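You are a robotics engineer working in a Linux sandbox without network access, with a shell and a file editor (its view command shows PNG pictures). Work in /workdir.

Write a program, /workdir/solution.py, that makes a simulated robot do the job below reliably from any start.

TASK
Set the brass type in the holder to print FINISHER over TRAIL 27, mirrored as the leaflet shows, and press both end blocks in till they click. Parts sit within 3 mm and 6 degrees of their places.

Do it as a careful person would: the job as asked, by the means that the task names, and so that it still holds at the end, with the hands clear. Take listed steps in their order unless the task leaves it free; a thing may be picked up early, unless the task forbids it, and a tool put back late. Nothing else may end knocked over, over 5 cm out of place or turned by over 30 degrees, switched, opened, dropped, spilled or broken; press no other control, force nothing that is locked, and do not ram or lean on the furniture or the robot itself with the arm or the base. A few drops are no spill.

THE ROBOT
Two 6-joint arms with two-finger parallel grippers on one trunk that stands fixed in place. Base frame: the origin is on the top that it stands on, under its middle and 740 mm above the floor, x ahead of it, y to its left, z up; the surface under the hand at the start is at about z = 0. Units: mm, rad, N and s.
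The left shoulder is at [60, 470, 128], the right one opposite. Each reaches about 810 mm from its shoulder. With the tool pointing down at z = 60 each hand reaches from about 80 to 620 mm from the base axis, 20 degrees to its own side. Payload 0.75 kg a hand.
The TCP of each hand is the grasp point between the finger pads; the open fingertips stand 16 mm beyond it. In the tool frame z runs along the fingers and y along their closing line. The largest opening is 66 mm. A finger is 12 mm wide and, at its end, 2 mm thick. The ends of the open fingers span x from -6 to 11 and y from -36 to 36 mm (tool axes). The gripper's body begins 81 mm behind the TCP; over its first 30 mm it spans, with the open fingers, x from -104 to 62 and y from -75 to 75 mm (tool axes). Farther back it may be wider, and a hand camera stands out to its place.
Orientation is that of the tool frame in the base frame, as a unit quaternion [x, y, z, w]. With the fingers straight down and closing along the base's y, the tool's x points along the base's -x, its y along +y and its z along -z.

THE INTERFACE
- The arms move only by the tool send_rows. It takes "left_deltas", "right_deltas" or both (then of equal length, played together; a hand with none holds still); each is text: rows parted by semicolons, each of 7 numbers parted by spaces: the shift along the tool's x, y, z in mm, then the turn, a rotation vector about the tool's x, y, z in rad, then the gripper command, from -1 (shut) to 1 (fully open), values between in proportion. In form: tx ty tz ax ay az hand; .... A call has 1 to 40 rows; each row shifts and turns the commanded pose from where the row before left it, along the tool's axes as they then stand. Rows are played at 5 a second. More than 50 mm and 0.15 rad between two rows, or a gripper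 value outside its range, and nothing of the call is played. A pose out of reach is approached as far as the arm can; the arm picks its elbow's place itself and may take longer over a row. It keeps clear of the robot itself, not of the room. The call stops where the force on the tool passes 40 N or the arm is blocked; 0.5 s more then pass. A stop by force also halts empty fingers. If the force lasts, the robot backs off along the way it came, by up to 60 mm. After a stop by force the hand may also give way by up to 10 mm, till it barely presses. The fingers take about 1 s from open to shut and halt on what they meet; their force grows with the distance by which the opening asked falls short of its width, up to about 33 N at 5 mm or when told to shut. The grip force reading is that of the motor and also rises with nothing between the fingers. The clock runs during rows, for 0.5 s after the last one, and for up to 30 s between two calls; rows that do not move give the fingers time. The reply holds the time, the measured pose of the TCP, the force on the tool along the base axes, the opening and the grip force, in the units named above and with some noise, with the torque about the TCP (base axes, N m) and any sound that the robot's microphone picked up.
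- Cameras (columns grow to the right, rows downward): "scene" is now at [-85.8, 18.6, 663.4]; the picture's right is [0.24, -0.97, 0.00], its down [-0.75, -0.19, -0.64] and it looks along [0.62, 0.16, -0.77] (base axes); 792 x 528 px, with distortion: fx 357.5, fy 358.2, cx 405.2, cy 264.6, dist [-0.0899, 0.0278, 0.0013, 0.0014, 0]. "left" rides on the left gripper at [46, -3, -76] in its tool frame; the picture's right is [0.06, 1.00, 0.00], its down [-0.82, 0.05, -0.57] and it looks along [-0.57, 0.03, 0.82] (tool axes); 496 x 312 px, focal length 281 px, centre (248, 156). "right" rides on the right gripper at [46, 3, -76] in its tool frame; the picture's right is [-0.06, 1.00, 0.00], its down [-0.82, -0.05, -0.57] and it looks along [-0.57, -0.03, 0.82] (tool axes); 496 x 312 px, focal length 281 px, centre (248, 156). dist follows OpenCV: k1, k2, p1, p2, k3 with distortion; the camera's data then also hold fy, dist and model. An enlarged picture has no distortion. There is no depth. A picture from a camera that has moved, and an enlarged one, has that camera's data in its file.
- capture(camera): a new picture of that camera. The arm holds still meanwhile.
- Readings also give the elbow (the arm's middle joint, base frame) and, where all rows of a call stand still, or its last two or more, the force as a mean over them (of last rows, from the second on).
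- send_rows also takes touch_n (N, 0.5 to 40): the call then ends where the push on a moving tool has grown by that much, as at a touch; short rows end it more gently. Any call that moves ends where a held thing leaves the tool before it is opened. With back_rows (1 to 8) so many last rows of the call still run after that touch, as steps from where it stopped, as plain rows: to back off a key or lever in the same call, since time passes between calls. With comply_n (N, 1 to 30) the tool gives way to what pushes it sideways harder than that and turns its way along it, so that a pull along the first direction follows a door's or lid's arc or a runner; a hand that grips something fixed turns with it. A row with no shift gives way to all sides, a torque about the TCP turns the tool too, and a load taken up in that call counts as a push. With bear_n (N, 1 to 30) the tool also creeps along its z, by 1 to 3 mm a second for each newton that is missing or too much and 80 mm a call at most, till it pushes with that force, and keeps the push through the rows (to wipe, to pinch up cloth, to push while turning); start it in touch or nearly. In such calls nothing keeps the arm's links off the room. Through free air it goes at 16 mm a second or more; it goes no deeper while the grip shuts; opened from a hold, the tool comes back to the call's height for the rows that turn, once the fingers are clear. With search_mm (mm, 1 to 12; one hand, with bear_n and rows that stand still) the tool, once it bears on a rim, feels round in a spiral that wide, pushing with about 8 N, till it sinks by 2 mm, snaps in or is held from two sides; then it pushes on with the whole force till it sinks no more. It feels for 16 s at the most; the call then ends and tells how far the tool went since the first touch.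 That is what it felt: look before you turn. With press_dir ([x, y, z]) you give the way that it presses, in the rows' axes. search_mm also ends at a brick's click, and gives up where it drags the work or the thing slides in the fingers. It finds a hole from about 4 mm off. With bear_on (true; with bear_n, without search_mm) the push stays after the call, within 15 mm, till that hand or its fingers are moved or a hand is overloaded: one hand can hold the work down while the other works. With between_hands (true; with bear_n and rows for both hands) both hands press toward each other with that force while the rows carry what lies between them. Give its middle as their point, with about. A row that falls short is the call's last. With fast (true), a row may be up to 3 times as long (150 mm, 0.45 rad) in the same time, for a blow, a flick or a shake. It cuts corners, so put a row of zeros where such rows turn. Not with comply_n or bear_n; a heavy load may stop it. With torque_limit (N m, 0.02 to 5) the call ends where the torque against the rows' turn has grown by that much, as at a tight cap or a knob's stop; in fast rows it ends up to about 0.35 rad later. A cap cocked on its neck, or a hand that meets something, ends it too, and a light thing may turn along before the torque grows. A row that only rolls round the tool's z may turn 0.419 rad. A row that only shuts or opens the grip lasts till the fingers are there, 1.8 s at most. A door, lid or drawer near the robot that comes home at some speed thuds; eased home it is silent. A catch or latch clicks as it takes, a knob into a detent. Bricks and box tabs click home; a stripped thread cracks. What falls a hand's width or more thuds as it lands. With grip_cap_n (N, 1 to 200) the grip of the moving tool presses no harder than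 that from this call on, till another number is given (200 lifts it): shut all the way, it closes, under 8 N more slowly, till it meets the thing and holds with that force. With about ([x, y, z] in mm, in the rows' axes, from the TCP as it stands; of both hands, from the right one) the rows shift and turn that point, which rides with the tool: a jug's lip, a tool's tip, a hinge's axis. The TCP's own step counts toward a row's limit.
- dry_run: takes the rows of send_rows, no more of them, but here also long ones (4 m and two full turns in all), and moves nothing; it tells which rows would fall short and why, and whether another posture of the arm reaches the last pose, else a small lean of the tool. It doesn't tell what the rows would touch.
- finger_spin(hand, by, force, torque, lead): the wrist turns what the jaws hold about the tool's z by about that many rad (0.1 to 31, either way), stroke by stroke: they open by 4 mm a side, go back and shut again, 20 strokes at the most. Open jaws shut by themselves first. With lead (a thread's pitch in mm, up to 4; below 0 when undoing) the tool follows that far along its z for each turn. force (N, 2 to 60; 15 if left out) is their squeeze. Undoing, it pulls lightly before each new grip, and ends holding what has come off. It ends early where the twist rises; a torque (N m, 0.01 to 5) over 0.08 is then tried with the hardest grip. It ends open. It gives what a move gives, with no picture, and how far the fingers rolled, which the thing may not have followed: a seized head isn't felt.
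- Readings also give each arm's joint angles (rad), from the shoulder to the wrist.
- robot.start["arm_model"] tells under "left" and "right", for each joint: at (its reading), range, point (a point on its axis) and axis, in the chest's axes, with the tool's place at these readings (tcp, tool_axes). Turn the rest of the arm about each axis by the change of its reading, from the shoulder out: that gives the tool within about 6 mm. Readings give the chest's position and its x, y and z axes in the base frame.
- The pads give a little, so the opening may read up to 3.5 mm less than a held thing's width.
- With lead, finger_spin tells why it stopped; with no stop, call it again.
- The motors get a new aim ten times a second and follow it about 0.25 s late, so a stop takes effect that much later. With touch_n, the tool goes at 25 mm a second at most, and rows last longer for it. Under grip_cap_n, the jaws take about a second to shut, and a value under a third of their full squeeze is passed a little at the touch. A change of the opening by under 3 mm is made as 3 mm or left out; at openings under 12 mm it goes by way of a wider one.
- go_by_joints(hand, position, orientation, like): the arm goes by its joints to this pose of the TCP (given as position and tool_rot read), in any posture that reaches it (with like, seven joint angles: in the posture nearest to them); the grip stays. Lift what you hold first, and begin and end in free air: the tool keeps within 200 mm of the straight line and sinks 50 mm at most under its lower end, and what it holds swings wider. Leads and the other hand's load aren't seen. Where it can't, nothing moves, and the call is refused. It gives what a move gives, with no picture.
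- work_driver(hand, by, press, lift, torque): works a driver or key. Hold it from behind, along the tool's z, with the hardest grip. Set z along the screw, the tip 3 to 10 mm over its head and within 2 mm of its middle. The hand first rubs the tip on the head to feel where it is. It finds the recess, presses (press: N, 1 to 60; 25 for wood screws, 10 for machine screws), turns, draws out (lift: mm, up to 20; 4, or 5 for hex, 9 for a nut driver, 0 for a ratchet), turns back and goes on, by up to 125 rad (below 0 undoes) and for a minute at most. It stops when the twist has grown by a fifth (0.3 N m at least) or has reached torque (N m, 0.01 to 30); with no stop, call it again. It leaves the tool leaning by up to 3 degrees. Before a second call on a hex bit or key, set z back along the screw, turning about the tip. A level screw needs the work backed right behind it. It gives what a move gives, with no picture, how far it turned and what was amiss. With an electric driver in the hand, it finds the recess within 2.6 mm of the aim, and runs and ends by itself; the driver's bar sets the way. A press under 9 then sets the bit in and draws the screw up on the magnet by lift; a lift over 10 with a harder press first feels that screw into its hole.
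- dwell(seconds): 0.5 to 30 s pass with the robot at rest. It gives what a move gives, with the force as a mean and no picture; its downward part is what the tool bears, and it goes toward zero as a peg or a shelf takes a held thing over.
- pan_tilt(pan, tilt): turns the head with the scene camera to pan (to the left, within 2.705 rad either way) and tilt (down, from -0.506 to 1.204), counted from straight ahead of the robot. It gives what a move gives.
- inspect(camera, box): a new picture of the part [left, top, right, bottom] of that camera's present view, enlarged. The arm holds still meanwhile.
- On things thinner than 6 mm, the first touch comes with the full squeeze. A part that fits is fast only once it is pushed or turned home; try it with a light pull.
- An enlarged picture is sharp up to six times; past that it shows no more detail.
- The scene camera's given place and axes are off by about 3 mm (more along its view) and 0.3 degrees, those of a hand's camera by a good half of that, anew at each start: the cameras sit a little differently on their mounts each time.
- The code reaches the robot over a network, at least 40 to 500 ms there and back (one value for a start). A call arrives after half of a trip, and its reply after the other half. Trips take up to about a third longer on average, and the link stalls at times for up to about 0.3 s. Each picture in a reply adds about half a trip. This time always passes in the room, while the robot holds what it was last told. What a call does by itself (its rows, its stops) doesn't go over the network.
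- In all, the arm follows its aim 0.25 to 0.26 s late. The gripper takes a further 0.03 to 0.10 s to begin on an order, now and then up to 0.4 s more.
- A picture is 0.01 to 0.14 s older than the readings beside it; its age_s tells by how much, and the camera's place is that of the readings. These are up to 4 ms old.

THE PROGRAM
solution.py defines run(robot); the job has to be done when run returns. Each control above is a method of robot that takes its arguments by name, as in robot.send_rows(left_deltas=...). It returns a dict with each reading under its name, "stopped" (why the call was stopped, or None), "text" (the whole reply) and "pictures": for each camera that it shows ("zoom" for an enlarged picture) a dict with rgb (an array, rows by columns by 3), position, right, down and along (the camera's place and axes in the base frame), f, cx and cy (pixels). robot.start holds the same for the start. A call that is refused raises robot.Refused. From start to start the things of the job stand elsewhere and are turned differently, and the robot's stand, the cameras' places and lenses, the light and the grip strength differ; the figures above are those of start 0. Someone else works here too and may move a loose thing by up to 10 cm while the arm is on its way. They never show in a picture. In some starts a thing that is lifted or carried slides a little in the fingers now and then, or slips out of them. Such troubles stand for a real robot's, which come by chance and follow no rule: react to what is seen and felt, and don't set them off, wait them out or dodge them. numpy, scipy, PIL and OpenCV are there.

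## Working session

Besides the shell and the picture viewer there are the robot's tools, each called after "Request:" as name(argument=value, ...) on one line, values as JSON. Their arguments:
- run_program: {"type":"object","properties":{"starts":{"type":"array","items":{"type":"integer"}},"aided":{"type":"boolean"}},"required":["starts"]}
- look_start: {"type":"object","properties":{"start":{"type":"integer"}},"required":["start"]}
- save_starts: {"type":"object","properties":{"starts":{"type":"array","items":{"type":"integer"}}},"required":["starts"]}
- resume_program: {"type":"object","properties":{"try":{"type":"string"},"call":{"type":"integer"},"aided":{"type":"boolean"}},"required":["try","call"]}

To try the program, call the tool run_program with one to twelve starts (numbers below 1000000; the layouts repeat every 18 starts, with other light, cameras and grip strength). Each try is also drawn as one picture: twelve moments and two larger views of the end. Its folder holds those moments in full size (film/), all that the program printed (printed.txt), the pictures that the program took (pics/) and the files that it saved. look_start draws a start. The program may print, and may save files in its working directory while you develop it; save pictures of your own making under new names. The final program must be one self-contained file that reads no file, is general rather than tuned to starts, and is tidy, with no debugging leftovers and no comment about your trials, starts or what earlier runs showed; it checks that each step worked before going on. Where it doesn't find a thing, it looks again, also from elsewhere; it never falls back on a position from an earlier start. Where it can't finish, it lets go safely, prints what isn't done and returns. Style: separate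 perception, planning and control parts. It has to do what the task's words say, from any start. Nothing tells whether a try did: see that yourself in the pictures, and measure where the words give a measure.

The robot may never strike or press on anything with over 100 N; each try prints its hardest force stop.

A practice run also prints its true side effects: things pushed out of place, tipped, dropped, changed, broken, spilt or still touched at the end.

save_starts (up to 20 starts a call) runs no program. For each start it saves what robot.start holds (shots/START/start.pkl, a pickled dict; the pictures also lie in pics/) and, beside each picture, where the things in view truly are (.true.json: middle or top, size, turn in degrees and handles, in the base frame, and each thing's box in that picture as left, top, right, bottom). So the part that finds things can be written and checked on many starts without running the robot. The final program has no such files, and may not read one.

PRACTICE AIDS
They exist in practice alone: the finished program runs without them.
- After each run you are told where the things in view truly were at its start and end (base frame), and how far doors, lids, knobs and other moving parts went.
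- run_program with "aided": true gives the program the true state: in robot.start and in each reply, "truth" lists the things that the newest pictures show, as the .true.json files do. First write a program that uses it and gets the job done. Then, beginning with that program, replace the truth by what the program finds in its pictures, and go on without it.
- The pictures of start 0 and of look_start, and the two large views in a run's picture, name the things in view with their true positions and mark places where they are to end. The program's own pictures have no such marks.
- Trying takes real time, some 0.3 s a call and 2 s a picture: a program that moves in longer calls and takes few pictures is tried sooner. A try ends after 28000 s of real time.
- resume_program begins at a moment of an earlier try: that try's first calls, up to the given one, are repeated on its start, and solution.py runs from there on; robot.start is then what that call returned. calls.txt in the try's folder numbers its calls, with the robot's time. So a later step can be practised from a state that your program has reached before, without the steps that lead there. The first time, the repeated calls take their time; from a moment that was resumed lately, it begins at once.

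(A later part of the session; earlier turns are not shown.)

```bash
cd /workdir && cat src/1_base.py src/2_vision.py
```

```text
"""Sets brass type in a hot-foil holder and locks both lines with their end blocks.

The head camera maps the table. Each hand camera then fixes its hand against that map and
against the piece that it handles, because the arms' own readings are millimetres off.
One arm sets every piece; the other brings over what the first cannot reach.

Parts: geometry, the things of the job, perception, planning, control, the job.
Units are mm and rad; a pose is a 4 x 4 matrix in the base frame.
"""
import functools
import itertools
from dataclasses import dataclass, field

import cv2
import numpy as np
from scipy.spatial.transform import Rotation

# ======================================================================================
# Geometry
# ======================================================================================

DEG = np.pi / 180
UP = np.array([0.0, 0.0, 1.0])


def make_pose(shift=(0, 0, 0), turn=(0, 0, 0)):
    """The pose with this position and rotation vector."""
    pose = np.eye(4)
    pose[:3, :3] = cv2.Rodrigues(np.array(turn, float))[0]
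    pose[:3, 3] = shift
    return pose


def level_pose(position, yaw):
    return make_pose(position, (0, 0, yaw))


def inverse(pose):
    return np.linalg.inv(pose)


def apply(pose, points):
    return np.asarray(points, float) @ pose[:3, :3].T + pose[:3, 3]


def raised(pose, height):
    return make_pose((0, 0, height)) @ pose


def yaw_of(pose):
    return np.arctan2(pose[1, 0], pose[0, 0])


def turn_of(matrix):
    return Rotation.from_matrix(matrix[:3, :3]).as_rotvec()


def difference(pose, other):
    """The shift and the turn, in base axes, that lead from other to pose."""
    return np.r_[pose[:3, 3] - other[:3, 3], turn_of(pose[:3, :3] @ other[:3, :3].T)]


def norm(vectors):
    return np.linalg.norm(vectors, axis=-1)


def unit(vectors):
    return vectors / (norm(vectors)[..., None] + 1e-12)


def stacked_corners(*levels):
    """The corners of level rectangles, each given by its two half sizes and its height."""
    return np.array([(x * sx, y * sy, z) for x, y, z in levels for sx in (-1, 1) for sy in (-1, 1)], float)


def box_corners(half_x, half_y, low, high):
    return stacked_corners((half_x, half_y, low), (half_x, half_y, high))


def grid(*axes):
    return np.stack(np.meshgrid(*axes, indexing="ij"), -1).reshape(-1, len(axes))


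# ======================================================================================
# The things of the job
# ======================================================================================
# Each thing's frame lies under its middle. The holder's x points to the red stops and its
# y to the first line; a piece that is set has the holder's axes.

BLANK, BLOCK = " ", "#"
LINES = ("FINISHER", "TRAIL 27")
SYMMETRIC = ("H", "I", "N", BLANK, BLOCK)
HALF_TURN = level_pose((0, 0, 0), np.pi)

TYPE_WIDTH, TYPE_DEPTH, TYPE_SHOULDER, TYPE_HEIGHT = 15.0, 20.0, 21.0, 23.0
BLOCK_HALF, BLOCK_HEIGHT = (9.0, 10.0), 20.0
TYPE_SHAPE = stacked_corners((6.5, 9, 0), (7.5, 10, 1.2), (7.5, 10, TYPE_SHOULDER))
BLOCK_SHAPE = stacked_corners((6.5, 9, 0), (9, 10, 4), (9, 10, 19.3), (8, 10, BLOCK_HEIGHT))
TRAY_HALF, TRAY_FLOOR, TRAY_RIM = (81.0, 85.0), 6.0, 12.0
PLATE_HALF, PLATE_TOP = (100.0, 62.0), 8.0
BED_HALF, BED_TOP = (82.0, 47.0), 20.0
RAIL_TOP, RAIL_END = 28.0, 78.3
CHANNEL_Y, CHANNEL_HALF = (27.25, -27.25), (70.25, 10.5)
LABEL_MIDDLE, LABEL_HALF = (-30.4, -55.0), (35.5, 5.4)
LEAFLET_HALF, LEAFLET_SLOPE = (215.0, 135.0), 62 * DEG

# The mirrored faces seen from above, in tenths of a mm; the metal lies left of each loop.
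GLYPH_OUTLINES = {
    "A": "-16,84 -61,-84 -35,-84 -24,-41 24,-41 35,-84 61,-84 16,84 / 0,56 17,-14 -17,-14",
    "E": "61,84 -57,84 -57,56 30,56 30,15 -50,15 -50,-13 30,-13 30,-56 -61,-56 -61,-84 61,-84",
    "F": "-61,84 -61,56 26,56 26,5 -58,5 -58,-23 26,-23 26,-84 61,-84 61,84",
    "H": "-61,84 -61,-84 -31,-84 -31,-12 31,-12 31,-84 61,-84 61,84 31,84 31,17 -31,17 -31,84",
    "I": "-18,84 -18,-84 18,-84 18,84",
    "L": "61,84 26,84 26,-56 -61,-56 -61,-84 61,-84",
    "N": "-61,84 -61,-84 -27,-84 34,41 34,-84 61,-84 61,84 27,84 -34,-41 -34,84",
    "P": "-36,78 -51,65 -59,46 -62,25 -56,2 -41,-16 -19,-25 29,-25 29,-84 61,-84 61,84 -12,84"
         " / 30,56 29,3 -12,3 -27,14 -30,34 -23,50 -9,56",
    "R": "-35,78 -52,59 -56,29 -49,1 -28,-15 -62,-84 -30,-84 0,-20 31,-20 31,-84 60,-84 60,84 -13,84"
         " / 31,56 31,7 -11,7 -24,15 -28,35 -21,51 -10,56",
    "S": "8,84 -17,83 -35,77 -48,66 -58,43 -29,39 -19,56 1,60 19,57 26,46 26,36 19,24 -38,7 -52,-5"
         " -58,-18 -61,-37 -56,-60 -37,-77 -15,-83 12,-83 38,-76 52,-64 61,-45 59,-38 34,-33 24,-53"
         " 0,-58 -19,-55 -30,-46 -32,-31 -22,-18 34,-2 48,11 55,27 54,52 45,69 30,79",
    "T": "-61,84 -61,56 -15,56 -15,-84 15,-84 15,56 61,56 61,84",
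    "2": "-33,77 -47,65 -54,52 -54,22 -38,-4 4,-38 20,-56 -58,-56 -58,-84 58,-84 57,-60 50,-45 27,-20"
         " -12,13 -23,33 -19,50 -5,57 14,54 25,34 56,36 50,59 36,74 15,83 -7,85",
    "5": "-49,84 -49,58 19,58 22,20 -1,28 -23,27 -46,15 -58,-9 -60,-33 -54,-53 -43,-69 -22,-81 10,-85"
         " 36,-78 53,-61 60,-40 30,-37 14,-58 -6,-57 -17,-51 -24,-40 -25,-19 -18,-5 -5,1 9,0 24,-10"
         " 55,-9 49,84",
    "7": "-57,84 -57,58 -17,-12 -6,-47 -1,-84 34,-84 30,-51 23,-25 9,5 -25,56 57,56 57,84",
}
GLYPHS = {name: [np.array([pair.split(",") for pair in loop.split()], float) / 10 for loop in text.split("/")]
          for name, text in GLYPH_OUTLINES.items()}


def label(name):
    return {BLANK: "the blank", BLOCK: "an end block", None: "a piece"}.get(name, f"the {name}")


class Setback(Exception):
    """A step did not work; the job goes on from a fresh look at the table."""


@dataclass(eq=False)
class Piece:
    """A piece of type or an end block. Type whose face has not been read has no name."""
    name: str
    pose: np.ndarray

    @property
    def size(self):
        if self.name == BLOCK:
            return np.array([2 * BLOCK_HALF[0], 2 * BLOCK_HALF[1], BLOCK_HEIGHT])
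        return np.array([TYPE_WIDTH, TYPE_DEPTH, TYPE_SHOULDER])

    @property
    def corners(self):
        return apply(self.pose, box_corners(*self.size[:2] / 2, 0, self.size[2]))

    @property
    def middle(self):
        return apply(self.pose, UP * self.size / 2)

    @property
    def upright(self):
        return self.pose[2, 2] > 0.9


@dataclass
class Table:
    """What is known of the table: holder, leaflet, bare spots, trays, loose pieces and those in each line."""
    holder: np.ndarray
    leaflet: np.ndarray = None
    bare: np.ndarray = None
    trays: list = field(default_factory=list)
    loose: list = field(default_factory=list)
    lines: tuple = field(default_factory=lambda: ([], []))

    @property
    def pieces(self):
        return self.loose + self.lines[0] + self.lines[1]

    def ground(self, point):
        """The height of what a piece at this place stands on."""
        place = abs(apply(inverse(self.holder), point)[:2])
        if np.all(place < BED_HALF):
            return BED_TOP
        if np.all(place < PLATE_HALF):
            return PLATE_TOP
        in_tray = any(np.all(abs(apply(inverse(tray), point)[:2]) < TRAY_HALF) for tray in self.trays)
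        return TRAY_FLOOR if in_tray else 0.0


# ======================================================================================
# Perception: pictures and the fitting of edge models
# ======================================================================================
# An edge model is an array with one row for each sample: its point, the edge's direction,
# the outward direction, a tone (RGB weights whose sum falls outward) and its slack in mm.

POINT, ALONG, OUTWARD, TONE, SLACK = slice(0, 3), slice(3, 6), slice(6, 9), slice(9, 12), 12
BRIGHT, DARK = (0.4, 0.6, 0.0), (-0.2, -0.6, -0.2)
REDDISH, BLUISH, BRASSY, UNRED = (1.0, -1.0, 0.0), (-0.5, -0.7, 0.6), (0.6, 0.35, -1.15), (-1.0, 0.0, 0.5)


class View:
    """An undistorted picture with its camera's pose and a mask of what cannot be seen."""

    def __init__(self, picture):
        self.rgb = cv2.GaussianBlur(np.asarray(picture["rgb"], np.float32), (0, 0), 0.7)
        self.focal = float(picture["f"])
        self.centre = np.array([picture["cx"], picture["cy"]]) - 0.5
        axes = np.stack([picture["right"], picture["down"], picture["along"]], 1)
        self.pose = make_pose(picture["position"], turn_of(axes))
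        self.size = np.array(self.rgb.shape[1::-1])
        self.hidden = np.zeros(self.rgb.shape[:2], np.uint8)

    @property
    def eye(self):
        return self.pose[:3, 3]

    def depth(self, points):
        return np.maximum((np.asarray(points) - self.eye) @ self.pose[:3, 2], 1.0)

    def project(self, points):
        across = (np.asarray(points) - self.eye) @ self.pose[:3, :2]
        return self.centre + self.focal * across / self.depth(points)[..., None]

    def on_level(self, pixels, height):
        """Where the rays through these pixels meet a level plane."""
        rays = (np.asarray(pixels) - self.centre) / self.focal @ self.pose[:3, :2].T + self.pose[:3, 2]
        return self.eye + rays * (height - self.eye[2]) / np.minimum(rays[..., 2:], -1e-3)

    def colours(self, pixels):
        """The colours at a two-dimensional array of pixels."""
        return cv2.remap(self.rgb, np.float32(pixels), None, cv2.INTER_LINEAR, borderMode=cv2.BORDER_REPLICATE)

    def shows(self, pixels):
        inside = np.all((pixels > 2) & (pixels < self.size - 3), -1)
        index = np.clip(np.rint(pixels), 0, self.size - 1).astype(int)
        return inside & (self.hidden[index[..., 1], index[..., 0]] == 0)

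    def paint(self, mask, points, margin=0, convex=True):
        """Marks the outline of these points in a mask, widened by a margin in pixels."""
        pixels = np.int32(np.clip(np.rint(self.project(points)), -20000, 20000))
        polygon = cv2.convexHull(pixels) if convex else pixels
        cv2.fillPoly(mask, [polygon], 1)
        if margin:
            cv2.polylines(mask, [polygon], True, 1, 2 * int(np.ceil(margin)) + 1)

    def plane_pixels(self, pose, half_x, half_y, per_mm):
        """The pixels that show a patch of a pose's xy plane, as rows along y and columns along x."""
        x, y = (np.arange(-round(half * per_mm), round(half * per_mm) + 1) / per_mm for half in (half_x, half_y))
        x, y = np.meshgrid(x, y)
        return self.project(apply(pose, np.stack([x, y, 0 * x], -1)))


def edge_rows(start, end, outward, tone, spacing, slack):
    count = max(1, round(norm(end - start) / spacing))
    points = start + np.outer((np.arange(count) + 0.75) / (count + 0.5), end - start)
    return np.hstack([points, np.tile(np.r_[unit(end - start), outward, tone, slack], (count, 1))])


def loop_edges(pose, loop, height, tone, spacing, slack=0.1):
    """The edges of an anticlockwise loop that lies flat at a height in a pose's frame."""
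    points = apply(pose, np.c_[loop, np.full(len(loop), height)])
    return np.vstack([edge_rows(a, b, unit(np.cross(b - a, pose[:3, 2])), tone, spacing, slack)
                      for a, b in zip(points, np.roll(points, -1, 0))])


def outline_edges(eye, corners, tone, spacing, slack=0.15, radius=0.0):
    """The outline, seen from eye, of the convex body round these corners, rounded off outward by radius."""
    middle = corners.mean(0)
    rays = corners - eye
    first, second = np.triu_indices(len(corners), 1)
    normals = unit(np.cross(rays[first], rays[second]))
    normals *= -np.sign(normals @ (middle - eye))[:, None]
    outermost = ((normals @ rays.T).max(1) < 1e-6) & (norm(normals) > 0.5)
    return np.vstack([edge_rows(corners[i] + radius * n, corners[j] + radius * n, n, tone, spacing, slack)
                      for i, j, n in zip(first[outermost], second[outermost], normals[outermost])])


def moved(edges, pose):
    result = edges.copy()
    result[:, POINT] = apply(pose, edges[:, POINT])
    for part in (ALONG, OUTWARD):
        result[:, part] = edges[:, part] @ pose[:3, :3].T
    return result


def rectangle(half_x, half_y):
    return np.array([(-half_x, -half_y), (half_x, -half_y), (half_x, half_y), (-half_x, half_y)])


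def edge_pixels(view, edges):
    """The pixel of each sample and the outward normal there."""
    pixels = view.project(edges[:, POINT])
    along = view.project(edges[:, POINT] + 0.1 * edges[:, ALONG]) - pixels
    outward = view.project(edges[:, POINT] + 0.1 * edges[:, OUTWARD]) - pixels
    normals = unit(along[:, ::-1] * (1, -1))
    return pixels, normals * np.sign((normals * outward).sum(1))[:, None]


def edge_contrast(view, edges, pixels, normals, gap):
    """How much the tone falls, as a share of the brightness, across pixels (samples by trials)."""
    inner, outer = (view.colours(pixels + side * gap * normals[:, None]) for side in (-1, 1))
    fall = ((inner - outer) * edges[:, None, TONE]).sum(-1)
    return fall / (np.maximum(inner, outer).max(-1) + 15) * view.shows(pixels)


def match_edges(view, edges, reach):
    """Seeks each visible sample's edge within reach (mm). Gives samples, normals, matched pixels, found."""
    pixels, normals = edge_pixels(view, edges)
    seen = view.shows(pixels)
    edges, pixels, normals = edges[seen], pixels[seen], normals[seen]
    if not len(edges):
        return edges, normals, pixels, np.zeros(0, bool)
    limit = np.clip(reach * view.focal / view.depth(edges[:, POINT]), 2.0, 60.0)
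    steps = np.arange(-np.ceil(limit.max()) - 2, np.ceil(limit.max()) + 3)
    line = pixels[:, None] + steps[:, None] * normals[:, None]
    colours = view.colours(line)
    tone = (colours * edges[:, None, TONE]).sum(-1)
    fall = tone[:, :-2] - tone[:, 2:]
    before, here, after = fall[:, :-2], fall[:, 1:-1], fall[:, 2:]
    share = steps[2:-2] / limit[:, None]
    peak = ((here >= before) & (here > after) & (abs(share) <= 1) & view.shows(line[:, 2:-2])
            & (here > 2.0 + 0.03 * colours[:, 2:-2].max(-1)))
    best = np.arange(len(edges)), np.argmax(peak * here * (1 - 0.5 * share ** 2), 1)
    bend = np.minimum(before[best] - 2 * here[best] + after[best], -1e-6)
    offset = steps[2:-2][best[1]] + np.clip(0.5 * (before[best] - after[best]) / bend, -1, 1)
    return edges, normals, pixels + offset[:, None] * normals, peak[best]


@dataclass
class Fit:
    """A fitted pose, its offset from the guess with covariance, and how many samples show and agree."""
    pose: np.ndarray
    offset: np.ndarray
    covariance: np.ndarray
    seen: int
    support: float

    @property
    def score(self):
        return self.seen * (self.support - 0.4)


def fit_model(view, model, guess, prior, reaches, frame=None, start=None):
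    """Moves a model's pose from a guess until its edges meet the picture's.

    model(pose) gives the edges. The prior (six deviations or a covariance) bounds the shift
    and the turn in the axes of frame, which is the guess itself unless given. The search
    begins at the guess, or at start.
    """
    frame = guess if frame is None else frame
    prior = np.diag(np.maximum(prior, 1e-5) ** 2) if np.ndim(prior) == 1 else prior
    stiffness = information = np.linalg.inv(prior)
    offset, agree = np.zeros(6), np.zeros(0, bool)
    if start is not None:
        offset = difference(inverse(frame) @ start @ inverse(guess) @ frame, np.eye(4))

    def motion():
        return frame @ make_pose(offset[:3], offset[3:]) @ inverse(frame)

    for reach in reaches:
        edges, normals, targets, found = match_edges(view, model(motion() @ guess), reach)
        if found.sum() < 6:
            agree = np.zeros(len(edges), bool)
            break
        anchors = apply(inverse(motion()), edges[:, POINT])
        for tolerance in (0.6 * reach, 0.35 * reach, 0.2 * reach, 0.2 * reach):
            points = apply(motion(), anchors)
            pixels, scale = view.project(points), view.focal / view.depth(points)
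            miss = ((targets - pixels) * normals).sum(1) / scale
            noise = np.hypot(0.3 / scale, edges[:, SLACK])
            slant = ((pixels - view.centre) * normals).sum(1) / view.focal
            pull = np.c_[normals, -slant] @ view.pose[:3, :3].T @ frame[:3, :3]
            jacobian = np.hstack([pull, np.cross(apply(inverse(frame), points) - offset[:3], pull)])
            weight = found / (2.5 * noise) ** 2 / (1 + miss ** 2 / (tolerance ** 2 + 4 * noise ** 2)) ** 2
            information = stiffness + jacobian.T @ (weight[:, None] * jacobian)
            offset = offset + np.linalg.solve(information, jacobian.T @ (weight * miss) - stiffness @ offset)
            agree = found & (abs(miss) < 0.2 + 2 * noise)
    return Fit(motion() @ guess, offset, np.linalg.inv(information), len(agree), agree.sum() / max(len(agree), 1))


def search_model(view, model, poses, reach, step):
    """Slides a model over the picture, up to reach (mm), in each pose.

    Gives (score, pose, shift in pixels) for each pose, the best first.
    """
    results = []
    for pose in poses:
        edges = model(pose)
        pixels, normals = edge_pixels(view, edges)
        scale = view.focal / np.median(view.depth(edges[:, POINT]))
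        line = np.arange(-round(reach / step), round(reach / step) + 1) * step * scale
        shifts = grid(line, line)
        contrast = edge_contrast(view, edges, pixels[:, None] + shifts, normals, max(0.8 * step * scale, 1.5))
        scores = np.clip(contrast / 0.2, -0.5, 1).mean(0)
        results.append((scores.max(), pose, shifts[scores.argmax()]))
    return sorted(results, key=lambda result: -result[0])


def slid(view, pose, shift, height):
    """The pose moved on its level so that its point at this height shifts so many pixels."""
    point = pose[:3, 3] + height * UP
    return make_pose(view.on_level(view.project(point) + shift, point[2]) - point) @ pose
```

```bash
cd /workdir && cat src/3_models.py src/4_survey.py
```

```text
# ======================================================================================
# Perception: how each thing looks
# ======================================================================================

LIKENESS = 0.88


def rounded_outline(eye, pose, half, top, radius, tone, spacing, slack):
    core = box_corners(half[0] - radius, half[1] - radius, radius, top - radius)
    return outline_edges(eye, apply(pose, core), tone, spacing, slack, radius)


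def holder_edges(eye, pose):
    plate = rounded_outline(eye, pose, PLATE_HALF, PLATE_TOP, 1.5, DARK, 3, 0.2)
    plate[apply(inverse(pose), plate[:, POINT])[:, 2] < PLATE_TOP / 2, SLACK] = 1.5
    parts = [plate, loop_edges(pose, rectangle(*BED_HALF), BED_TOP, BRIGHT, 3, 0.3),
             loop_edges(pose, rectangle(*LABEL_HALF) + LABEL_MIDDLE, PLATE_TOP, BRIGHT, 2)]
    half = (RAIL_END - CHANNEL_HALF[0]) / 2
    stop = np.vstack([box_corners(half, CHANNEL_HALF[1], RAIL_TOP - 1.4, RAIL_TOP - 1.3),
                      box_corners(half - 1.3, CHANNEL_HALF[1], RAIL_TOP - 0.1, RAIL_TOP)])
    for y in CHANNEL_Y:
        parts.append(outline_edges(eye, apply(pose, stop + (RAIL_END - half, y, 0)), REDDISH, 2, 0.3))
    return np.vstack(parts)


def tray_edges(eye, pose):
    return rounded_outline(eye, pose, TRAY_HALF, TRAY_RIM, 2.0, REDDISH, 6, 0.8)


@functools.lru_cache(None)
def glyph_edges(name):
    return np.vstack([loop_edges(np.eye(4), loop, TYPE_HEIGHT, BRIGHT, 1.5) for loop in GLYPHS[name]])


@functools.lru_cache(None)
def glyph_picture(name, per_mm):
    """The glyph's face as View.plane_pixels(pose, 7, 9, per_mm) shows it."""
    size = np.array([14 * per_mm + 1, 18 * per_mm + 1])
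    fine = np.zeros(8 * size[::-1], np.uint8)
    cv2.fillPoly(fine, [np.int32(np.rint(8 * per_mm * loop + 4 * size - 0.5)) for loop in GLYPHS[name]], 255)
    return cv2.GaussianBlur(cv2.resize(np.float32(fine), size, interpolation=cv2.INTER_AREA), (0, 0), 0.4 * per_mm)


def block_edges(eye, pose):
    return outline_edges(eye, apply(pose, BLOCK_SHAPE), BLUISH, 1.0, 0.1)


def piece_edges(eye, name, pose):
    if name == BLOCK:
        return block_edges(eye, pose)
    eye = apply(inverse(pose), eye)
    half = np.array([TYPE_WIDTH, TYPE_DEPTH]) / 2
    body = outline_edges(eye, TYPE_SHAPE, BRASSY, 1.5, 0.3)
    sight = unit(eye - TYPE_SHOULDER * UP)
    if name is None or sight[2] < 0.3:
        return moved(body, pose)
    body = body[body[:, POINT][:, 2] < TYPE_SHOULDER - 0.1]
    face = loop_edges(np.eye(4), rectangle(*half - 0.15), TYPE_SHOULDER, UNRED, 1.2, 0.15)
    if name == BLANK:
        return moved(np.vstack([body, face]), pose)
    # A wall of the relief that faces the camera may look like the glyph or like its dark ground.
    glyph = glyph_edges(name).copy()
    wall = np.maximum(glyph[:, OUTWARD] @ sight, 0)
    glyph[wall > 0, 2] = (TYPE_SHOULDER + TYPE_HEIGHT) / 2
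    glyph[:, SLACK] += 1.2 * wall
    return moved(np.vstack([body, face[face[:, OUTWARD] @ sight > 0.15], glyph]), pose)


def glyph_likeness(view, name, pose):
    """The correlation of the picture with this glyph on a piece in this pose."""
    patch = view.colours(view.plane_pixels(pose @ make_pose(UP * TYPE_HEIGHT), 7, 9, 3))[..., 1]
    return float(cv2.matchTemplate(np.ascontiguousarray(patch), glyph_picture(name, 3), cv2.TM_CCOEFF_NORMED)[0, 0])


def fit_resting(view, name, guess, height_doubt=0.0):
    """Fits a piece that may shift and turn on what it rests on."""
    return fit_model(view, lambda pose: piece_edges(view.eye, name, pose), guess,
                     [5, 5, height_doubt, 0, 0, 0.2], (1.6, 1.2, 0.8), make_pose(Piece(name, guess).middle))


def read_glyph(view, foot, reach, names=tuple(GLYPHS)):
    """Reads the upright type that stands within reach of this point. Gives its likeness and the piece."""
    trials = []
    for yaw in np.arange(0, 360, 10) * DEG:
        pose = level_pose(foot, yaw)
        patch = view.colours(view.plane_pixels(raised(pose, TYPE_HEIGHT), 7 + reach, 9 + reach, 2))[..., 1].copy()
        for name in names:
            _, score, _, at = cv2.minMaxLoc(cv2.matchTemplate(patch, glyph_picture(name, 2), cv2.TM_CCOEFF_NORMED))
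            trials.append((score, name, pose @ make_pose((at[0] / 2 - reach, at[1] / 2 - reach, 0))))
    trials.sort(key=lambda trial: -trial[0])
    pieces = [Piece(name, fit_resting(view, name, pose).pose) for _, name, pose in trials[:8]]
    return max(((glyph_likeness(view, piece.name, piece.pose), piece) for piece in pieces), key=lambda pair: pair[0])


def confirm(view, piece, reach=3.0, height_doubt=0.0):
    """The piece as this view shows it, if it still stands within reach of where it is thought to be."""
    poses = [level_pose(piece.middle, turn * DEG) @ make_pose(-piece.middle) @ piece.pose for turn in (-6, 0, 6)]
    _, pose, shift = search_model(view, lambda pose: piece_edges(view.eye, piece.name, pose), poses, reach, 0.8)[0]
    fit = fit_resting(view, piece.name, slid(view, pose, shift, 18), height_doubt)
    there = fit.support > 0.6 and fit.seen > 20
    if piece.name in GLYPHS:
        there = there and glyph_likeness(view, piece.name, fit.pose) > 0.7
    return Piece(piece.name, fit.pose) if there else None


def finger_outline(side, opening):
    """A finger's outline as its hand's camera sees it, in the frame of the fingertips."""
    return np.array([(15.9, 24.7, -53.0), (4.92, 1.93, 0), (4.92, 0, 0), (-4.92, 0, 0), (-31.5, 7.35, -75.0)]) \
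        * (1, side, 1) + (0, side * opening / 2, 0)


def finger_edges(pose, opening):
    parts = []
    for side in (-1, 1):
        points = apply(pose, finger_outline(side, opening))
        inward = -side * pose[:3, 1]
        parts += [edge_rows(points[1], points[1] + 0.65 * (points[0] - points[1]), pose[:3, 0], DARK, 1.5, 0.1),
                  edge_rows(points[2], points[3], inward, DARK, 1.3, 0.1),
                  edge_rows(points[3], points[4], inward, DARK, 2.0, 0.1)]
    return np.vstack(parts)


def hide_fingers(view, tips, opening):
    for side in (-1, 1):
        root = np.array([(-5, 45, -75.0), (22, 45, -66.0), (23.5, 5, -62.0)]) * (1, side, 1) + (0, side * opening / 2, 0)
        outline = finger_outline(side, opening)
        view.paint(view.hidden, apply(tips, outline), 0.008 * view.focal)
        view.paint(view.hidden, apply(tips, np.vstack([root, outline[-1]])), 0.008 * view.focal)


# ======================================================================================
# Perception: the table through the head camera
# ======================================================================================

TABLE_TINT = np.array([0.89, 1.0, 0.86])


def blobs(view, mask, height, least, most):
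    """The middles, on a level plane, of a mask's patches whose area (square mm) lies in a range."""
    _, _, stats, middles = cv2.connectedComponentsWithStats(np.uint8(mask))
    points = view.on_level(middles[1:], height)
    areas = stats[1:, cv2.CC_STAT_AREA] * (view.depth(points) / view.focal) ** 2
    return points[(areas > least) & (areas < most)]


def is_brass(rgb):
    red, green, blue = np.moveaxis(rgb + 3, -1, 0)
    return (blue < 0.36 * red) & (green > 0.42 * red) & (green > 1.5 * blue)


def is_red(rgb):
    red, green, blue = np.moveaxis(rgb + 3, -1, 0)
    return (red > 1.7 * green) & (green < 1.4 * blue)


def is_blue(rgb):
    red, green, blue = np.moveaxis(rgb + 3, -1, 0)
    return (blue > 1.45 * red) & (blue > 1.15 * green)


def is_warm(rgb):
    red, green, blue = np.moveaxis(rgb + 3, -1, 0)
    return (red > 1.06 * green) & (green > 1.25 * blue)


def is_table(rgb):
    red, green, blue = np.moveaxis(rgb + 3, -1, 0)
    return (green > 1.03 * red) & (green > 1.06 * blue)


def holder_guesses(view):
    """The holder's likely poses, from pairs of red stops, the best first."""
    fits = []
    for far, near in itertools.permutations(blobs(view, is_red(view.rgb), RAIL_TOP, 30, 500), 2):
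        if abs(norm(far - near) - 2 * CHANNEL_Y[0]) < 8:
            stops = level_pose((far + near) / 2 * (1, 1, 0), np.arctan2(*(far - near)[1::-1]) - np.pi / 2)
            fits.append(fit_model(view, lambda pose: holder_edges(view.eye, pose), stops @ make_pose((-74, 0, 0)),
                                  [10, 10, 0, 0, 0, 0.15], (10, 6, 4)))
    return [fit.pose for fit in sorted(fits, key=lambda fit: -fit.support) if fit.support > 0.45]


def find_leaflet(view, holder, brightness):
    """The pose of the leaflet's middle, from the nearest long edge of the largest pale patch."""
    red, green, blue = np.moveaxis(view.rgb, -1, 0)
    pale = (red > 0.98 * green) & (red < 1.2 * green) & (blue > 0.75 * green) & (green > 0.75 * brightness)
    pale = cv2.morphologyEx(np.uint8(pale), cv2.MORPH_OPEN, np.ones((3, 3)))
    pale = cv2.morphologyEx(pale, cv2.MORPH_CLOSE, np.ones((7, 7)))
    outlines = cv2.findContours(pale, cv2.RETR_EXTERNAL, cv2.CHAIN_APPROX_SIMPLE)[0]
    feet = []
    for outline in sorted(outlines, key=cv2.contourArea)[-3:]:
        corners = view.on_level(cv2.approxPolyDP(cv2.convexHull(outline), 4, True)[:, 0], 0)
        feet += [(a, b) for a, b in zip(corners, np.roll(corners, 1, 0)) if 1.4 < norm(a - b) / LEAFLET_HALF[0] < 2.3]
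    if not feet:
        return None
    a, b = min(feet, key=lambda foot: norm(sum(foot) / 2 - holder[:3, 3]))
    along = (a - b) * np.sign(np.cross(a - b, a - holder[:3, 3])[2])
    foot = level_pose((a + b) / 2, np.arctan2(along[1], along[0]))
    return foot @ make_pose(turn=(LEAFLET_SLOPE, 0, 0)) @ make_pose((0, LEAFLET_HALF[1], 0))


def find_tray(view):
    """The pose of the tray that fills the middle of a close view."""
    count, labels, stats, _ = cv2.connectedComponentsWithStats(np.uint8(is_warm(view.rgb)))
    if count < 2:
        return None
    pixels = np.argwhere(labels == 1 + stats[1:, cv2.CC_STAT_AREA].argmax())[::7, ::-1]
    (x, y), _, angle = cv2.minAreaRect(np.float32(view.on_level(pixels, TRAY_FLOOR)[:, :2]))
    fit = max((fit_model(view, lambda pose: tray_edges(view.eye, pose), level_pose((x, y, 0), (angle + turn) * DEG),
                         [10, 10, 0, 0, 0, 0.1], (10, 6, 3, 2)) for turn in (0, 90)), key=lambda fit: fit.support)
    return fit.pose if fit.support > 0.6 else None


def find_plain(view, name, foot, reach):
    """Fits an upright blank or end block that stands within reach of this point."""
    poses = [level_pose(foot, yaw) for yaw in np.arange(0, 180, 10) * DEG]
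    found = search_model(view, lambda pose: piece_edges(view.eye, name, pose), poses, reach, 1.0)
    return max((fit_resting(view, name, slid(view, pose, shift, 15) @ level_pose((0, 0, 0), turn))
                for _, pose, shift in found[:4] for turn in (0, np.pi / 2)), key=lambda fit: fit.support)


def identify_brass(view, table, point):
    """The piece of type whose sides show as a patch of brass at this point."""
    foot = point + 7 * unit((point - view.eye) * (1, 1, 0))
    foot[2] = table.ground(foot)
    likeness, piece = read_glyph(view, foot, 9)
    if likeness < LIKENESS:
        fit = find_plain(view, BLANK, foot, 9)
        if fit.support < 0.7:
            return None
        piece = Piece(BLANK, fit.pose)
    if piece.name in SYMMETRIC and piece.pose[:3, 0] @ table.holder[:3, 0] < 0:
        piece.pose = piece.pose @ HALF_TURN
    return piece


def identify_blue(view, table, point):
    """The end block that shows as a blue patch at this point."""
    fit = find_plain(view, BLOCK, np.r_[point[:2], table.ground(point)], 9)
    return Piece(BLOCK, fit.pose) if fit.support > 0.6 else None


def unexplained(view, table, mask):
    """The part of a mask that shows neither a known piece nor the leaflet."""
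    known = np.zeros_like(view.hidden)
    for piece in table.pieces:
        view.paint(known, piece.corners, 1.5 * view.focal / view.depth(piece.middle))
    if table.leaflet is not None:
        view.paint(known, apply(table.leaflet, box_corners(*LEAFLET_HALF, 0, 1)))
    return mask & (known == 0)


def within_work_area(points):
    return points[(norm(points[:, :2]) > 65) & (points[:, 0] > -50) & (points[:, 0] < 660) & (abs(points[:, 1]) < 750)]


class Surveyor:
    """Maps the table with the head camera, whose mounting error it takes from the holder."""

    def __init__(self, robot):
        self.robot = robot
        self.correction = np.eye(4)
        self.balance = np.ones(3)
        self.size = np.array(np.shape(robot.start["pictures"]["scene"]["rgb"])[1::-1])
        self.wide = None
        self.holder = None

    def look(self, point=None, zoom=4):
        """The whole view, or a close view of a point."""
        box = np.r_[0, 0, self.size]
        if point is not None:
            half = self.size / zoom / 2
            middle = np.clip(self.wide.project(point), half, self.size - half)
            box = np.r_[middle - half, middle + half]
        view = View(self.robot.inspect(camera="scene", box=[int(edge) for edge in box])["pictures"]["zoom"])
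        view.pose = view.pose @ self.correction
        view.rgb *= np.float32(self.balance)
        return view

    def balance_colours(self):
        """Takes out the colour cast, going by the table top. Gives the top's brightness."""
        spots = self.wide.project(grid(np.arange(80, 500, 15.0), np.arange(-350, 350, 15.0), [0.0]))
        colours = self.wide.colours(spots[None])[0] + 1
        gain = TABLE_TINT / np.median(colours / colours[:, 1:2], 0)
        self.balance = self.balance * gain
        self.wide.rgb *= np.float32(gain)
        return np.median(colours[:, 1])

    def find_holder(self):
        for guess in holder_guesses(self.wide)[:3]:
            view = self.look(guess[:3, 3])
            fit = fit_model(view, lambda pose: holder_edges(view.eye, pose), guess,
                            [10, 10, 10, 0.006, 0.006, 0.1], (6, 3, 1.5, 1))
            if fit.support > 0.6:
                self.holder = level_pose(fit.pose[:3, 3] * (1, 1, 0), yaw_of(fit.pose))
                self.correction = inverse(view.pose) @ self.holder @ inverse(fit.pose) @ view.pose
                self.wide.pose = self.wide.pose @ self.correction
                return
        raise Setback("the holder is not in sight")

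    def gather(self, view, table, earlier):
        """Adds the pieces that a close view shows to the table, trying their earlier places first."""
        def is_new(piece):
            return (piece is not None and view.shows(view.project(piece.corners)).all()
                    and all(norm(piece.middle - other.middle) > 10 for other in table.pieces))

        for old in earlier:
            if is_new(old) and is_new(piece := confirm(view, old)):
                table.loose.append(piece)
        for colour, identify in ((is_brass, identify_brass), (is_blue, identify_blue)):
            mask = cv2.erode(np.uint8(unexplained(view, table, colour(view.rgb))), None)
            for point in within_work_area(blobs(view, mask, 14, 25, 1500)):
                if is_new(piece := identify(view, table, point)):
                    table.loose.append(piece)

    def survey(self, earlier=()):
        """A new map of the table, with every piece listed as loose."""
        self.wide = wide = self.look()
        brightness = self.balance_colours()
        if self.holder is None:
            self.find_holder()
        table = Table(self.holder, find_leaflet(wide, self.holder, brightness))
        spots = grid(np.arange(80, 500, 20.0), np.arange(-300, 400, 20.0), [0.0])
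        around = wide.project(spots[:, None] + grid([-35, 0, 35], [-35, 0, 35], [0]))
        table.bare = spots[(is_table(wide.colours(around)) & wide.shows(around)).all(1)]

        views = [self.look(apply(self.holder, BED_TOP * UP))]
        for point in within_work_area(blobs(wide, is_warm(wide.rgb), TRAY_FLOOR, 12000, 50000)):
            view = self.look(point)
            if (tray := find_tray(view)) is not None:
                table.trays.append(tray)
                views.append(view)
        for view in views:
            self.gather(view, table, earlier)
        strays = unexplained(wide, table, ~is_table(wide.rgb))
        for point in within_work_area(blobs(wide, strays, 12, 150, 2500)):
            self.gather(self.look(point, 6), table, earlier)
        return table
```

```bash
cd /workdir && cat src/5_hand.py src/6_plan.py
```

```text
# ======================================================================================
# Perception: where a hand truly is, and what it holds
# ======================================================================================
# A hand's pose is that of its "tips": the point between the fingers' ends, with the tool's axes.

JOINTS = [0, 1, 3, 4, 5, 6]
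CRANK = 0.195  # the elbow's reading with the arm straight
TIPS_IN_TOOL = make_pose((3.0, 0.0, 16.0))
CAMERA_IN_TIPS = {"left": make_pose((43.2, -2.5, -92.1), (-0.4894, -0.4622, 1.4596)),
                  "right": make_pose((43.2, 2.5, -92.1), (-0.4689, -0.4977, 1.5749))}


class Chain:
    """An arm's links as its motors read them."""

    def __init__(self, start, side):
        model = start["arm_model"][side]
        chest = make_pose(start["chest position"], turn_of(np.transpose(start["chest axes"])))
        self.zero, self.limits = np.array(model["at"])[JOINTS], np.array(model["range"])[JOINTS]
        self.points = apply(chest, np.array(model["point"])[JOINTS])
        self.axes = unit(np.array(model["axis"])[JOINTS]) @ chest[:3, :3].T
        self.tool = chest @ make_pose(model["tcp"], turn_of(np.transpose(model["tool_axes"])))
        self.shoulder = self.points[1]

    def forward(self, angles):
        """The tool's pose and its Jacobian."""
        motion, points, axes = np.eye(4), [], []
        for point, axis, angle in zip(self.points, self.axes, angles - self.zero):
            points.append(apply(motion, point))
            axes.append(motion[:3, :3] @ axis)
            step = make_pose(turn=axis * angle)
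            step[:3, 3] = point - step[:3, :3] @ point
            motion = motion @ step
        pose = motion @ self.tool
        return pose, np.vstack([np.cross(axes, pose[:3, 3] - points).T, np.transpose(axes)])

    def guess(self, tool):
        """Rough joint angles for a pose of the tool, with the elbow up and the wrist bent down."""
        wrist = apply(tool @ inverse(self.tool), self.points[4]) - self.shoulder
        span = norm(self.points[2] - self.points[1]) + norm(self.points[4] - self.points[2])
        half_bend, rise = np.arccos(min(norm(wrist) / span, 0.99)), np.arcsin(unit(wrist)[2])
        swing = np.arctan2(wrist[1], wrist[0]) * self.axes[0, 2]
        angles = np.array([swing, np.pi / 2 - CRANK - rise - half_bend, CRANK + 2 * half_bend, 0, 1.3, 0])
        for _ in range(6):
            pose, jacobian = self.forward(angles)
            angles[3:5] += np.linalg.lstsq(jacobian[3:, 3:], np.cross(pose[:3, 2], tool[:3, 2]), rcond=0.05)[0][:2]
        angles[5] = yaw_of(inverse(pose) @ tool) * (jacobian[3:, 5] @ pose[:3, 2])
        return angles

    def loads(self, angles):
        """How long a lever the hand's weight has on each joint, as a share of a usual reach."""
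        return abs(self.forward(angles)[1][2]) / 400


class Hand:
    """The true pose of a hand for given joint readings: a Kalman filter over the arm's errors.

    The errors are those of the joints' zeros, their sag, the tool's mount, the arm's foot,
    and a local one that fades as the hand moves on.
    """
    ZEROS, SAG, TOOL, FOOT, LOCAL = (slice(start, start + 6) for start in range(0, 30, 6))
    DOUBT = np.r_[0.01, 0.015, 0.015, 0.03, 0.03, 0.07, 0, 0.015, 0.015, 0, 0.02, 0, [4] * 3, [0.02] * 3,
                  5, 5, 1, 0.003, 0.003, 0.005, [0.8] * 3, [0.005] * 3]

    def __init__(self, start, side):
        self.side, self.chain = side, Chain(start, side)
        self.errors = np.zeros(len(self.DOUBT))
        self.covariance = np.diag(self.DOUBT ** 2)
        self.mount = CAMERA_IN_TIPS[side]

    def forward(self, angles):
        """The pose of the tips, and how it changes with each error; the first six columns are the Jacobian."""
        loads = self.chain.loads(angles)
        tool, jacobian = self.chain.forward(angles + self.errors[self.ZEROS] + loads * self.errors[self.SAG])
        foot, mount, local = (make_pose(*self.errors[part].reshape(2, 3)) for part in (self.FOOT, self.TOOL, self.LOCAL))
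        tips = tool @ TIPS_IN_TOOL @ mount
        jacobian[:3] += np.cross(jacobian[3:].T, tips[:3, 3] - tool[:3, 3]).T
        tips = foot @ tips
        tips[:3, :3] = local[:3, :3] @ tips[:3, :3]
        tips[:3, 3] += local[:3, 3]
        by_foot = np.eye(6)
        by_foot[:3, 3:] = np.cross(np.eye(3), tips[:3, 3]).T
        return tips, np.hstack([jacobian, jacobian * loads, np.kron(np.eye(2), tips[:3, :3]), by_foot, np.eye(6)])

    def solve(self, goal, angles=None):
        """The joint readings that put the tips at a goal, or None if it is out of reach."""
        if angles is None:
            angles = self.chain.guess(goal @ inverse(TIPS_IN_TOOL))
        for _ in range(25):
            tips, jacobian = self.forward(angles)
            step = np.linalg.lstsq(jacobian[:, :6], difference(goal, tips), rcond=None)[0]
            angles = angles + step / max(1.0, abs(step).max() / 0.4)
            if abs(step).max() < 1e-4:
                angles[5] = (angles[5] + np.pi) % (2 * np.pi) - np.pi
                return angles if self.room(angles).min() > 0.03 else None
        return None

    def room(self, angles):
        """How far each joint is from its nearer limit."""
        return np.minimum(angles - self.chain.limits[:, 0], self.chain.limits[:, 1] - angles)

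    def fade(self, distance):
        kept = np.ones(len(self.DOUBT))
        kept[self.LOCAL] = np.exp(-distance / 150)
        self.errors = self.errors * kept
        self.covariance = self.covariance * np.outer(kept, kept) + np.diag((1 - kept ** 2) * self.DOUBT ** 2)

    def calibrate_mount(self, view, opening):
        """Finds the camera's place on the hand from the outline of the open fingers."""
        view.pose = self.mount
        fit = fit_model(view, lambda pose: finger_edges(pose, opening), np.eye(4), [3] * 3 + [0.003] * 3,
                        (6, 3, 1.5, 0.8))
        if fit.support > 0.6:
            self.mount = inverse(fit.pose) @ self.mount
        return fit.support > 0.6

    def locate(self, view, angles, table, ignored=None):
        """Corrects the errors, and the view's pose, by the known things in view. Tells whether they matched."""
        tips, slopes = self.forward(angles)
        prior = slopes @ self.covariance @ slopes.T
        fit = fit_landmarks(view, landmark_edges(view, table, tips[:3, 3], ignored), tips[:3, 3], prior)
        if fit.seen < 40 or fit.support < 0.65:
            return False
        gain = self.covariance @ slopes.T @ np.linalg.inv(prior)
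        seen = inverse(fit.pose) @ tips
        for _ in range(2):
            self.errors = self.errors + gain @ difference(seen, self.forward(angles)[0])
        self.covariance = self.covariance - gain @ (prior - fit.covariance) @ gain.T
        view.pose = seen @ self.mount
        return True


def landmark_edges(view, table, place, ignored):
    """The edges of holder, trays and glyphs near a place, but for those behind a piece."""
    def distance(points):
        return norm(points[..., :2] - place[:2])

    edges = np.vstack([holder_edges(view.eye, table.holder)] + [tray_edges(view.eye, tray) for tray in table.trays])
    edges = edges[distance(edges[:, POINT]) < 240]
    edges[:, SLACK] = np.hypot(edges[:, SLACK], 0.003 * distance(edges[:, POINT]))
    covered = np.zeros_like(view.hidden)
    for piece in table.pieces:
        if distance(piece.middle) < 240:
            view.paint(covered, piece.corners, 3)
    pixels = np.int32(np.clip(view.project(edges[:, POINT]), 0, view.size - 1))
    glyphs = [moved(glyph_edges(piece.name), piece.pose) for piece in table.pieces
              if piece.name in GLYPHS and piece.upright and piece is not ignored and distance(piece.middle) < 100]
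    for glyph in glyphs:
        glyph[:, SLACK] = 0.4
    return np.vstack([edges[covered[pixels[:, 1], pixels[:, 0]] == 0]] + [glyph[::2] for glyph in glyphs])


def fit_landmarks(view, edges, place, prior):
    """Fits the motion, about a place, that takes the landmarks to where the view shows them."""
    frame = make_pose(place)
    doubt = np.sqrt(np.diag(prior))

    def fitted(start):
        fit = fit_model(view, lambda pose: moved(edges, pose), np.eye(4), prior, (4, 2.5, 1.5, 1), frame, start)
        return fit.support * min(fit.seen, 150), fit

    fits = [fitted(None)]
    if len(edges) > 40 and (fits[0][1].support < 0.8 or doubt[:3].max() > 3):
        heights, yaws = (step * np.arange(-round(2 * doubt[axis] / step), round(2 * doubt[axis] / step) + 1)
                         for axis, step in ((2, 7.0), (5, 2.5 * DEG)))
        poses = [frame @ level_pose(UP * height, yaw) @ inverse(frame) for height in heights for yaw in yaws]
        reach = np.clip(3 * doubt[:2].max(), 8, 24)
        middle = view.on_level(view.centre, 15)
        for _, pose, shift in search_model(view, lambda pose: moved(edges[::2], pose), poses, reach, reach / 10)[:3]:
            fits.append(fitted(make_pose(view.on_level(view.centre + shift, 15) - middle) @ pose))
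    return max(fits, key=lambda pair: pair[0])[1]


def fit_held(view, name, tips, seat):
    """The pose, in the frame of the tips, of the piece that was last held in this seat; None if it is gone."""
    def model(pose):
        return piece_edges(view.eye, name, pose)

    def fitted(guess, doubt):
        return fit_model(view, model, guess, [doubt, 0.5, doubt, 0.005, 0.04 * doubt, 0.005], (1.5, 1.0, 0.8), tips)

    fit, shifted = fitted(tips @ seat, 0.1), fitted(tips @ seat, 3)
    if fit.support < 0.75 or shifted.support > fit.support + 0.1:
        poses = [tips @ make_pose((x, 0, z), (0, pitch * DEG, 0)) @ seat
                 for x, z, pitch in grid((-6, -3, 0, 3, 6), (-3, 0, 3, 6), (-30, -20, -10, 0, 10, 20, 30))]
        found = search_model(view, model, poses, 1.6, 0.8)[:8]
        fit = max([fit, shifted] + [fitted(slid(view, pose, shift, 15), 3) for _, pose, shift in found],
                  key=lambda other: other.score + 5 * (other is fit))
    return inverse(tips) @ fit.pose if fit.support > 0.55 and fit.seen > 20 else None


# ======================================================================================
# Planning
# ======================================================================================
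# A grip is the pose of the tips in the frame of the piece that they hold.

FINGERS_DOWN = make_pose(turn=(0, np.pi, 0))
GRIP_HEIGHT = 12.0
CARRY_HEIGHT = 68.0
POLE_HALF, POLE_FOOT_HALF, ARM_FOOT_HALF = 35.0, 55.0, 110.0


@dataclass
class Move:
    """One arm's carrying of a piece to a goal pose, which is either its slot or a stop on the way."""
    side: str
    piece: Piece
    grip: np.ndarray
    opening: float
    goal: np.ndarray
    final: bool


def obstacles(table, ignored=None):
    """What the gripper must keep out of, as boxes: a pose and the half sizes."""
    boxes = [(np.eye(4), (2000, 2000, 0)), (np.eye(4), (POLE_HALF, POLE_HALF, 700)),
             (np.eye(4), (POLE_FOOT_HALF, POLE_FOOT_HALF, 30)),
             (table.holder, (*PLATE_HALF, PLATE_TOP)), (table.holder, (123, 12, PLATE_TOP)),
             (table.holder, (*BED_HALF, RAIL_TOP))]
    boxes += [(tray, (*TRAY_HALF, TRAY_RIM)) for tray in table.trays]
    boxes += [(piece.pose @ make_pose(UP * piece.size / 2), piece.size / 2) for piece in table.loose
              if piece is not ignored]
    if table.leaflet is not None:
        boxes.append((table.leaflet @ make_pose((0, 0, -50)), (LEAFLET_HALF[0] + 10, LEAFLET_HALF[1] + 10, 56)))
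    return boxes


@functools.lru_cache(None)
def gripper_points(opening):
    """Points on the gripper's surface, in the frame of the tips."""
    share, side, height = grid((-1, -0.5, 0, 0.5, 1), (-1, 1), (0, 4, 8, 13, 20, 30, 45, 60, 80)).T
    fingers = [np.c_[share * (5 + 0.3 * height), side * (opening / 2 + thickness), -height]
               for thickness in (0.1 * height, 2 + 0.43 * height)]
    body = grid(np.linspace(-60, 60, 5), np.linspace(-75, 75, 6), (-95, -130, -200))
    camera = grid((-110, -85), (-30, 0, 30), (-95, -130, -170))
    return np.vstack(fingers + [body, camera])


def clearance(points, boxes):
    """How far the nearest of these points is from the nearest box; negative inside."""
    return min((abs((points - pose[:3, 3]) @ pose[:3, :3]) - half).max(1).min() for pose, half in boxes)


def at_height(pose, height):
    return raised(pose, height - pose[2, 3])


def can_work_at(hand, tips, opening, boxes, bend):
    """Whether a hand can come straight down to this pose with its elbow bent at least so far."""
    above = at_height(tips, CARRY_HEIGHT)
    if min(clearance(apply(pose, gripper_points(opening)), boxes) for pose in (tips, above)) < 2:
        return False
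    angles = hand.solve(above)
    return angles is not None and np.all(hand.room(angles) > (0.1, 0.1, bend, 0.1, 0.1, 0.15))


def grips(piece, turns):
    """The grips on an upright piece with these turns about its upright, each with an opening; the best first."""
    for pitch, spare, turn in itertools.product((0, 8, -8, 16, -16, 25, -25), (16, 8), turns):
        grip = level_pose(GRIP_HEIGHT * UP, turn * DEG) @ FINGERS_DOWN @ make_pose(turn=(0, pitch * DEG, 0))
        yield grip, float(round(abs(grip[:3, 1]) @ piece.size + spare))


def slot_pose(table, line, index):
    """Where the piece with this index belongs in a line; the end block follows the type."""
    half = BLOCK_HALF[0] if index == len(LINES[line]) else TYPE_WIDTH / 2
    return table.holder @ make_pose((CHANNEL_HALF[0] - index * TYPE_WIDTH - half, CHANNEL_Y[line], BED_TOP))


def plan_setting(hand, table, piece, slot, bend):
    """The move that takes a piece straight to its slot, with the camera on the line's open side."""
    boxes = obstacles(table, piece)
    for grip, opening in grips(piece, (0, 180) if piece.name == BLOCK else (0,)):
        goal = slot if grip[1, 1] > 0 else slot @ HALF_TURN
        if can_work_at(hand, piece.pose @ grip, opening, boxes, bend) and can_work_at(hand, goal @ grip, 28.0, boxes, bend):
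            return Move(hand.side, piece, grip, opening, goal, True)
    return None


def plan_relay(hands, table, piece, slot, bend):
    """The move that puts a piece on a bare spot from which the first of the hands can set it."""
    boxes = obstacles(table, piece)
    spots = [spot for spot in table.bare if clearance(spot[None] + UP, boxes[1:]) > 30]

    def effort(spot):
        reach = max(norm((spot - either.chain.shoulder)[:2]) for either in (hand, hands[0]))
        return norm(spot - piece.middle) + norm(spot - slot[:3, 3]) + 6 * max(reach - 480, 0)

    for (grip, opening), hand in itertools.product(grips(piece, (0, 180, 90, -90)), hands):
        if can_work_at(hand, piece.pose @ grip, opening, boxes, bend):
            for goal in (level_pose(spot, yaw_of(slot)) for spot in sorted(spots, key=effort)[:15]):
                if (can_work_at(hand, goal @ grip, opening, boxes, bend)
                        and plan_setting(hands[0], table, Piece(piece.name, goal), slot, bend + 0.05)):
                    return Move(hand.side, piece, grip, opening, goal, False)
    return None


def plan_move(hands, table, piece, slot):
    """The next move toward a piece's slot. A nearly straight arm is the last resort: it feels little."""
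    hands = sorted(hands, key=lambda hand: norm(hand.chain.shoulder - table.holder[:3, 3]))
    for bend in (0.85, 0.6, 0.3):
        move = plan_setting(hands[0], table, piece, slot, bend) or plan_relay(hands, table, piece, slot, bend)
        if move:
            return move
    raise Setback(f"{label(piece.name)} cannot be reached")


def straight_path(hand, angles, goal, shares):
    """The joint angles at these shares of the straight way to a goal; None if it leaves the arm's reach."""
    end = hand.solve(goal)
    if end is None:
        return None
    start = hand.forward(angles)[0][:3, 3]
    path = []
    for share in shares:
        blend = angles + share * (end - angles)
        pose = hand.forward(blend)[0]
        pose[:3, 3] = start + share * (goal[:3, 3] - start)
        path.append(hand.solve(pose, blend))
    return None if any(step is None for step in path) else path


def plan_route(hand, angles, goal, table):
    """The waypoints to a goal that keep the gripper off the pole, the leaflet and the arm's own foot."""
    boxes = obstacles(table) + [(make_pose(hand.chain.shoulder), (50, 50, 150))]
    start = hand.forward(angles)[0]

    def room(pose):
        return clearance(apply(pose, gripper_points(36.0)), boxes)

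    def is_free(origin, end):
        path = straight_path(hand, origin, end, np.linspace(0.05, 0.95, 12)) if origin is not None else None
        return path is not None and all(room(hand.forward(step)[0]) > needed for step in path)

    needed = min(room(start) - 1, room(goal) - 1, 15)
    if is_free(angles, goal):
        return [goal]
    places = grid(np.arange(150, 451, 75), np.arange(-400, 401, 80), [max(start[2, 3], goal[2, 3])])
    for place in sorted(places, key=lambda place: norm(place - start[:3, 3]) + norm(place - goal[:3, 3])):
        for via in (make_pose(place, turn_of(start)), make_pose(place, turn_of(goal))):
            if room(via) > needed and is_free(angles, via) and is_free(hand.solve(via), goal):
                return [via, goal]
    raise Setback("there is no free way for the hand")
```

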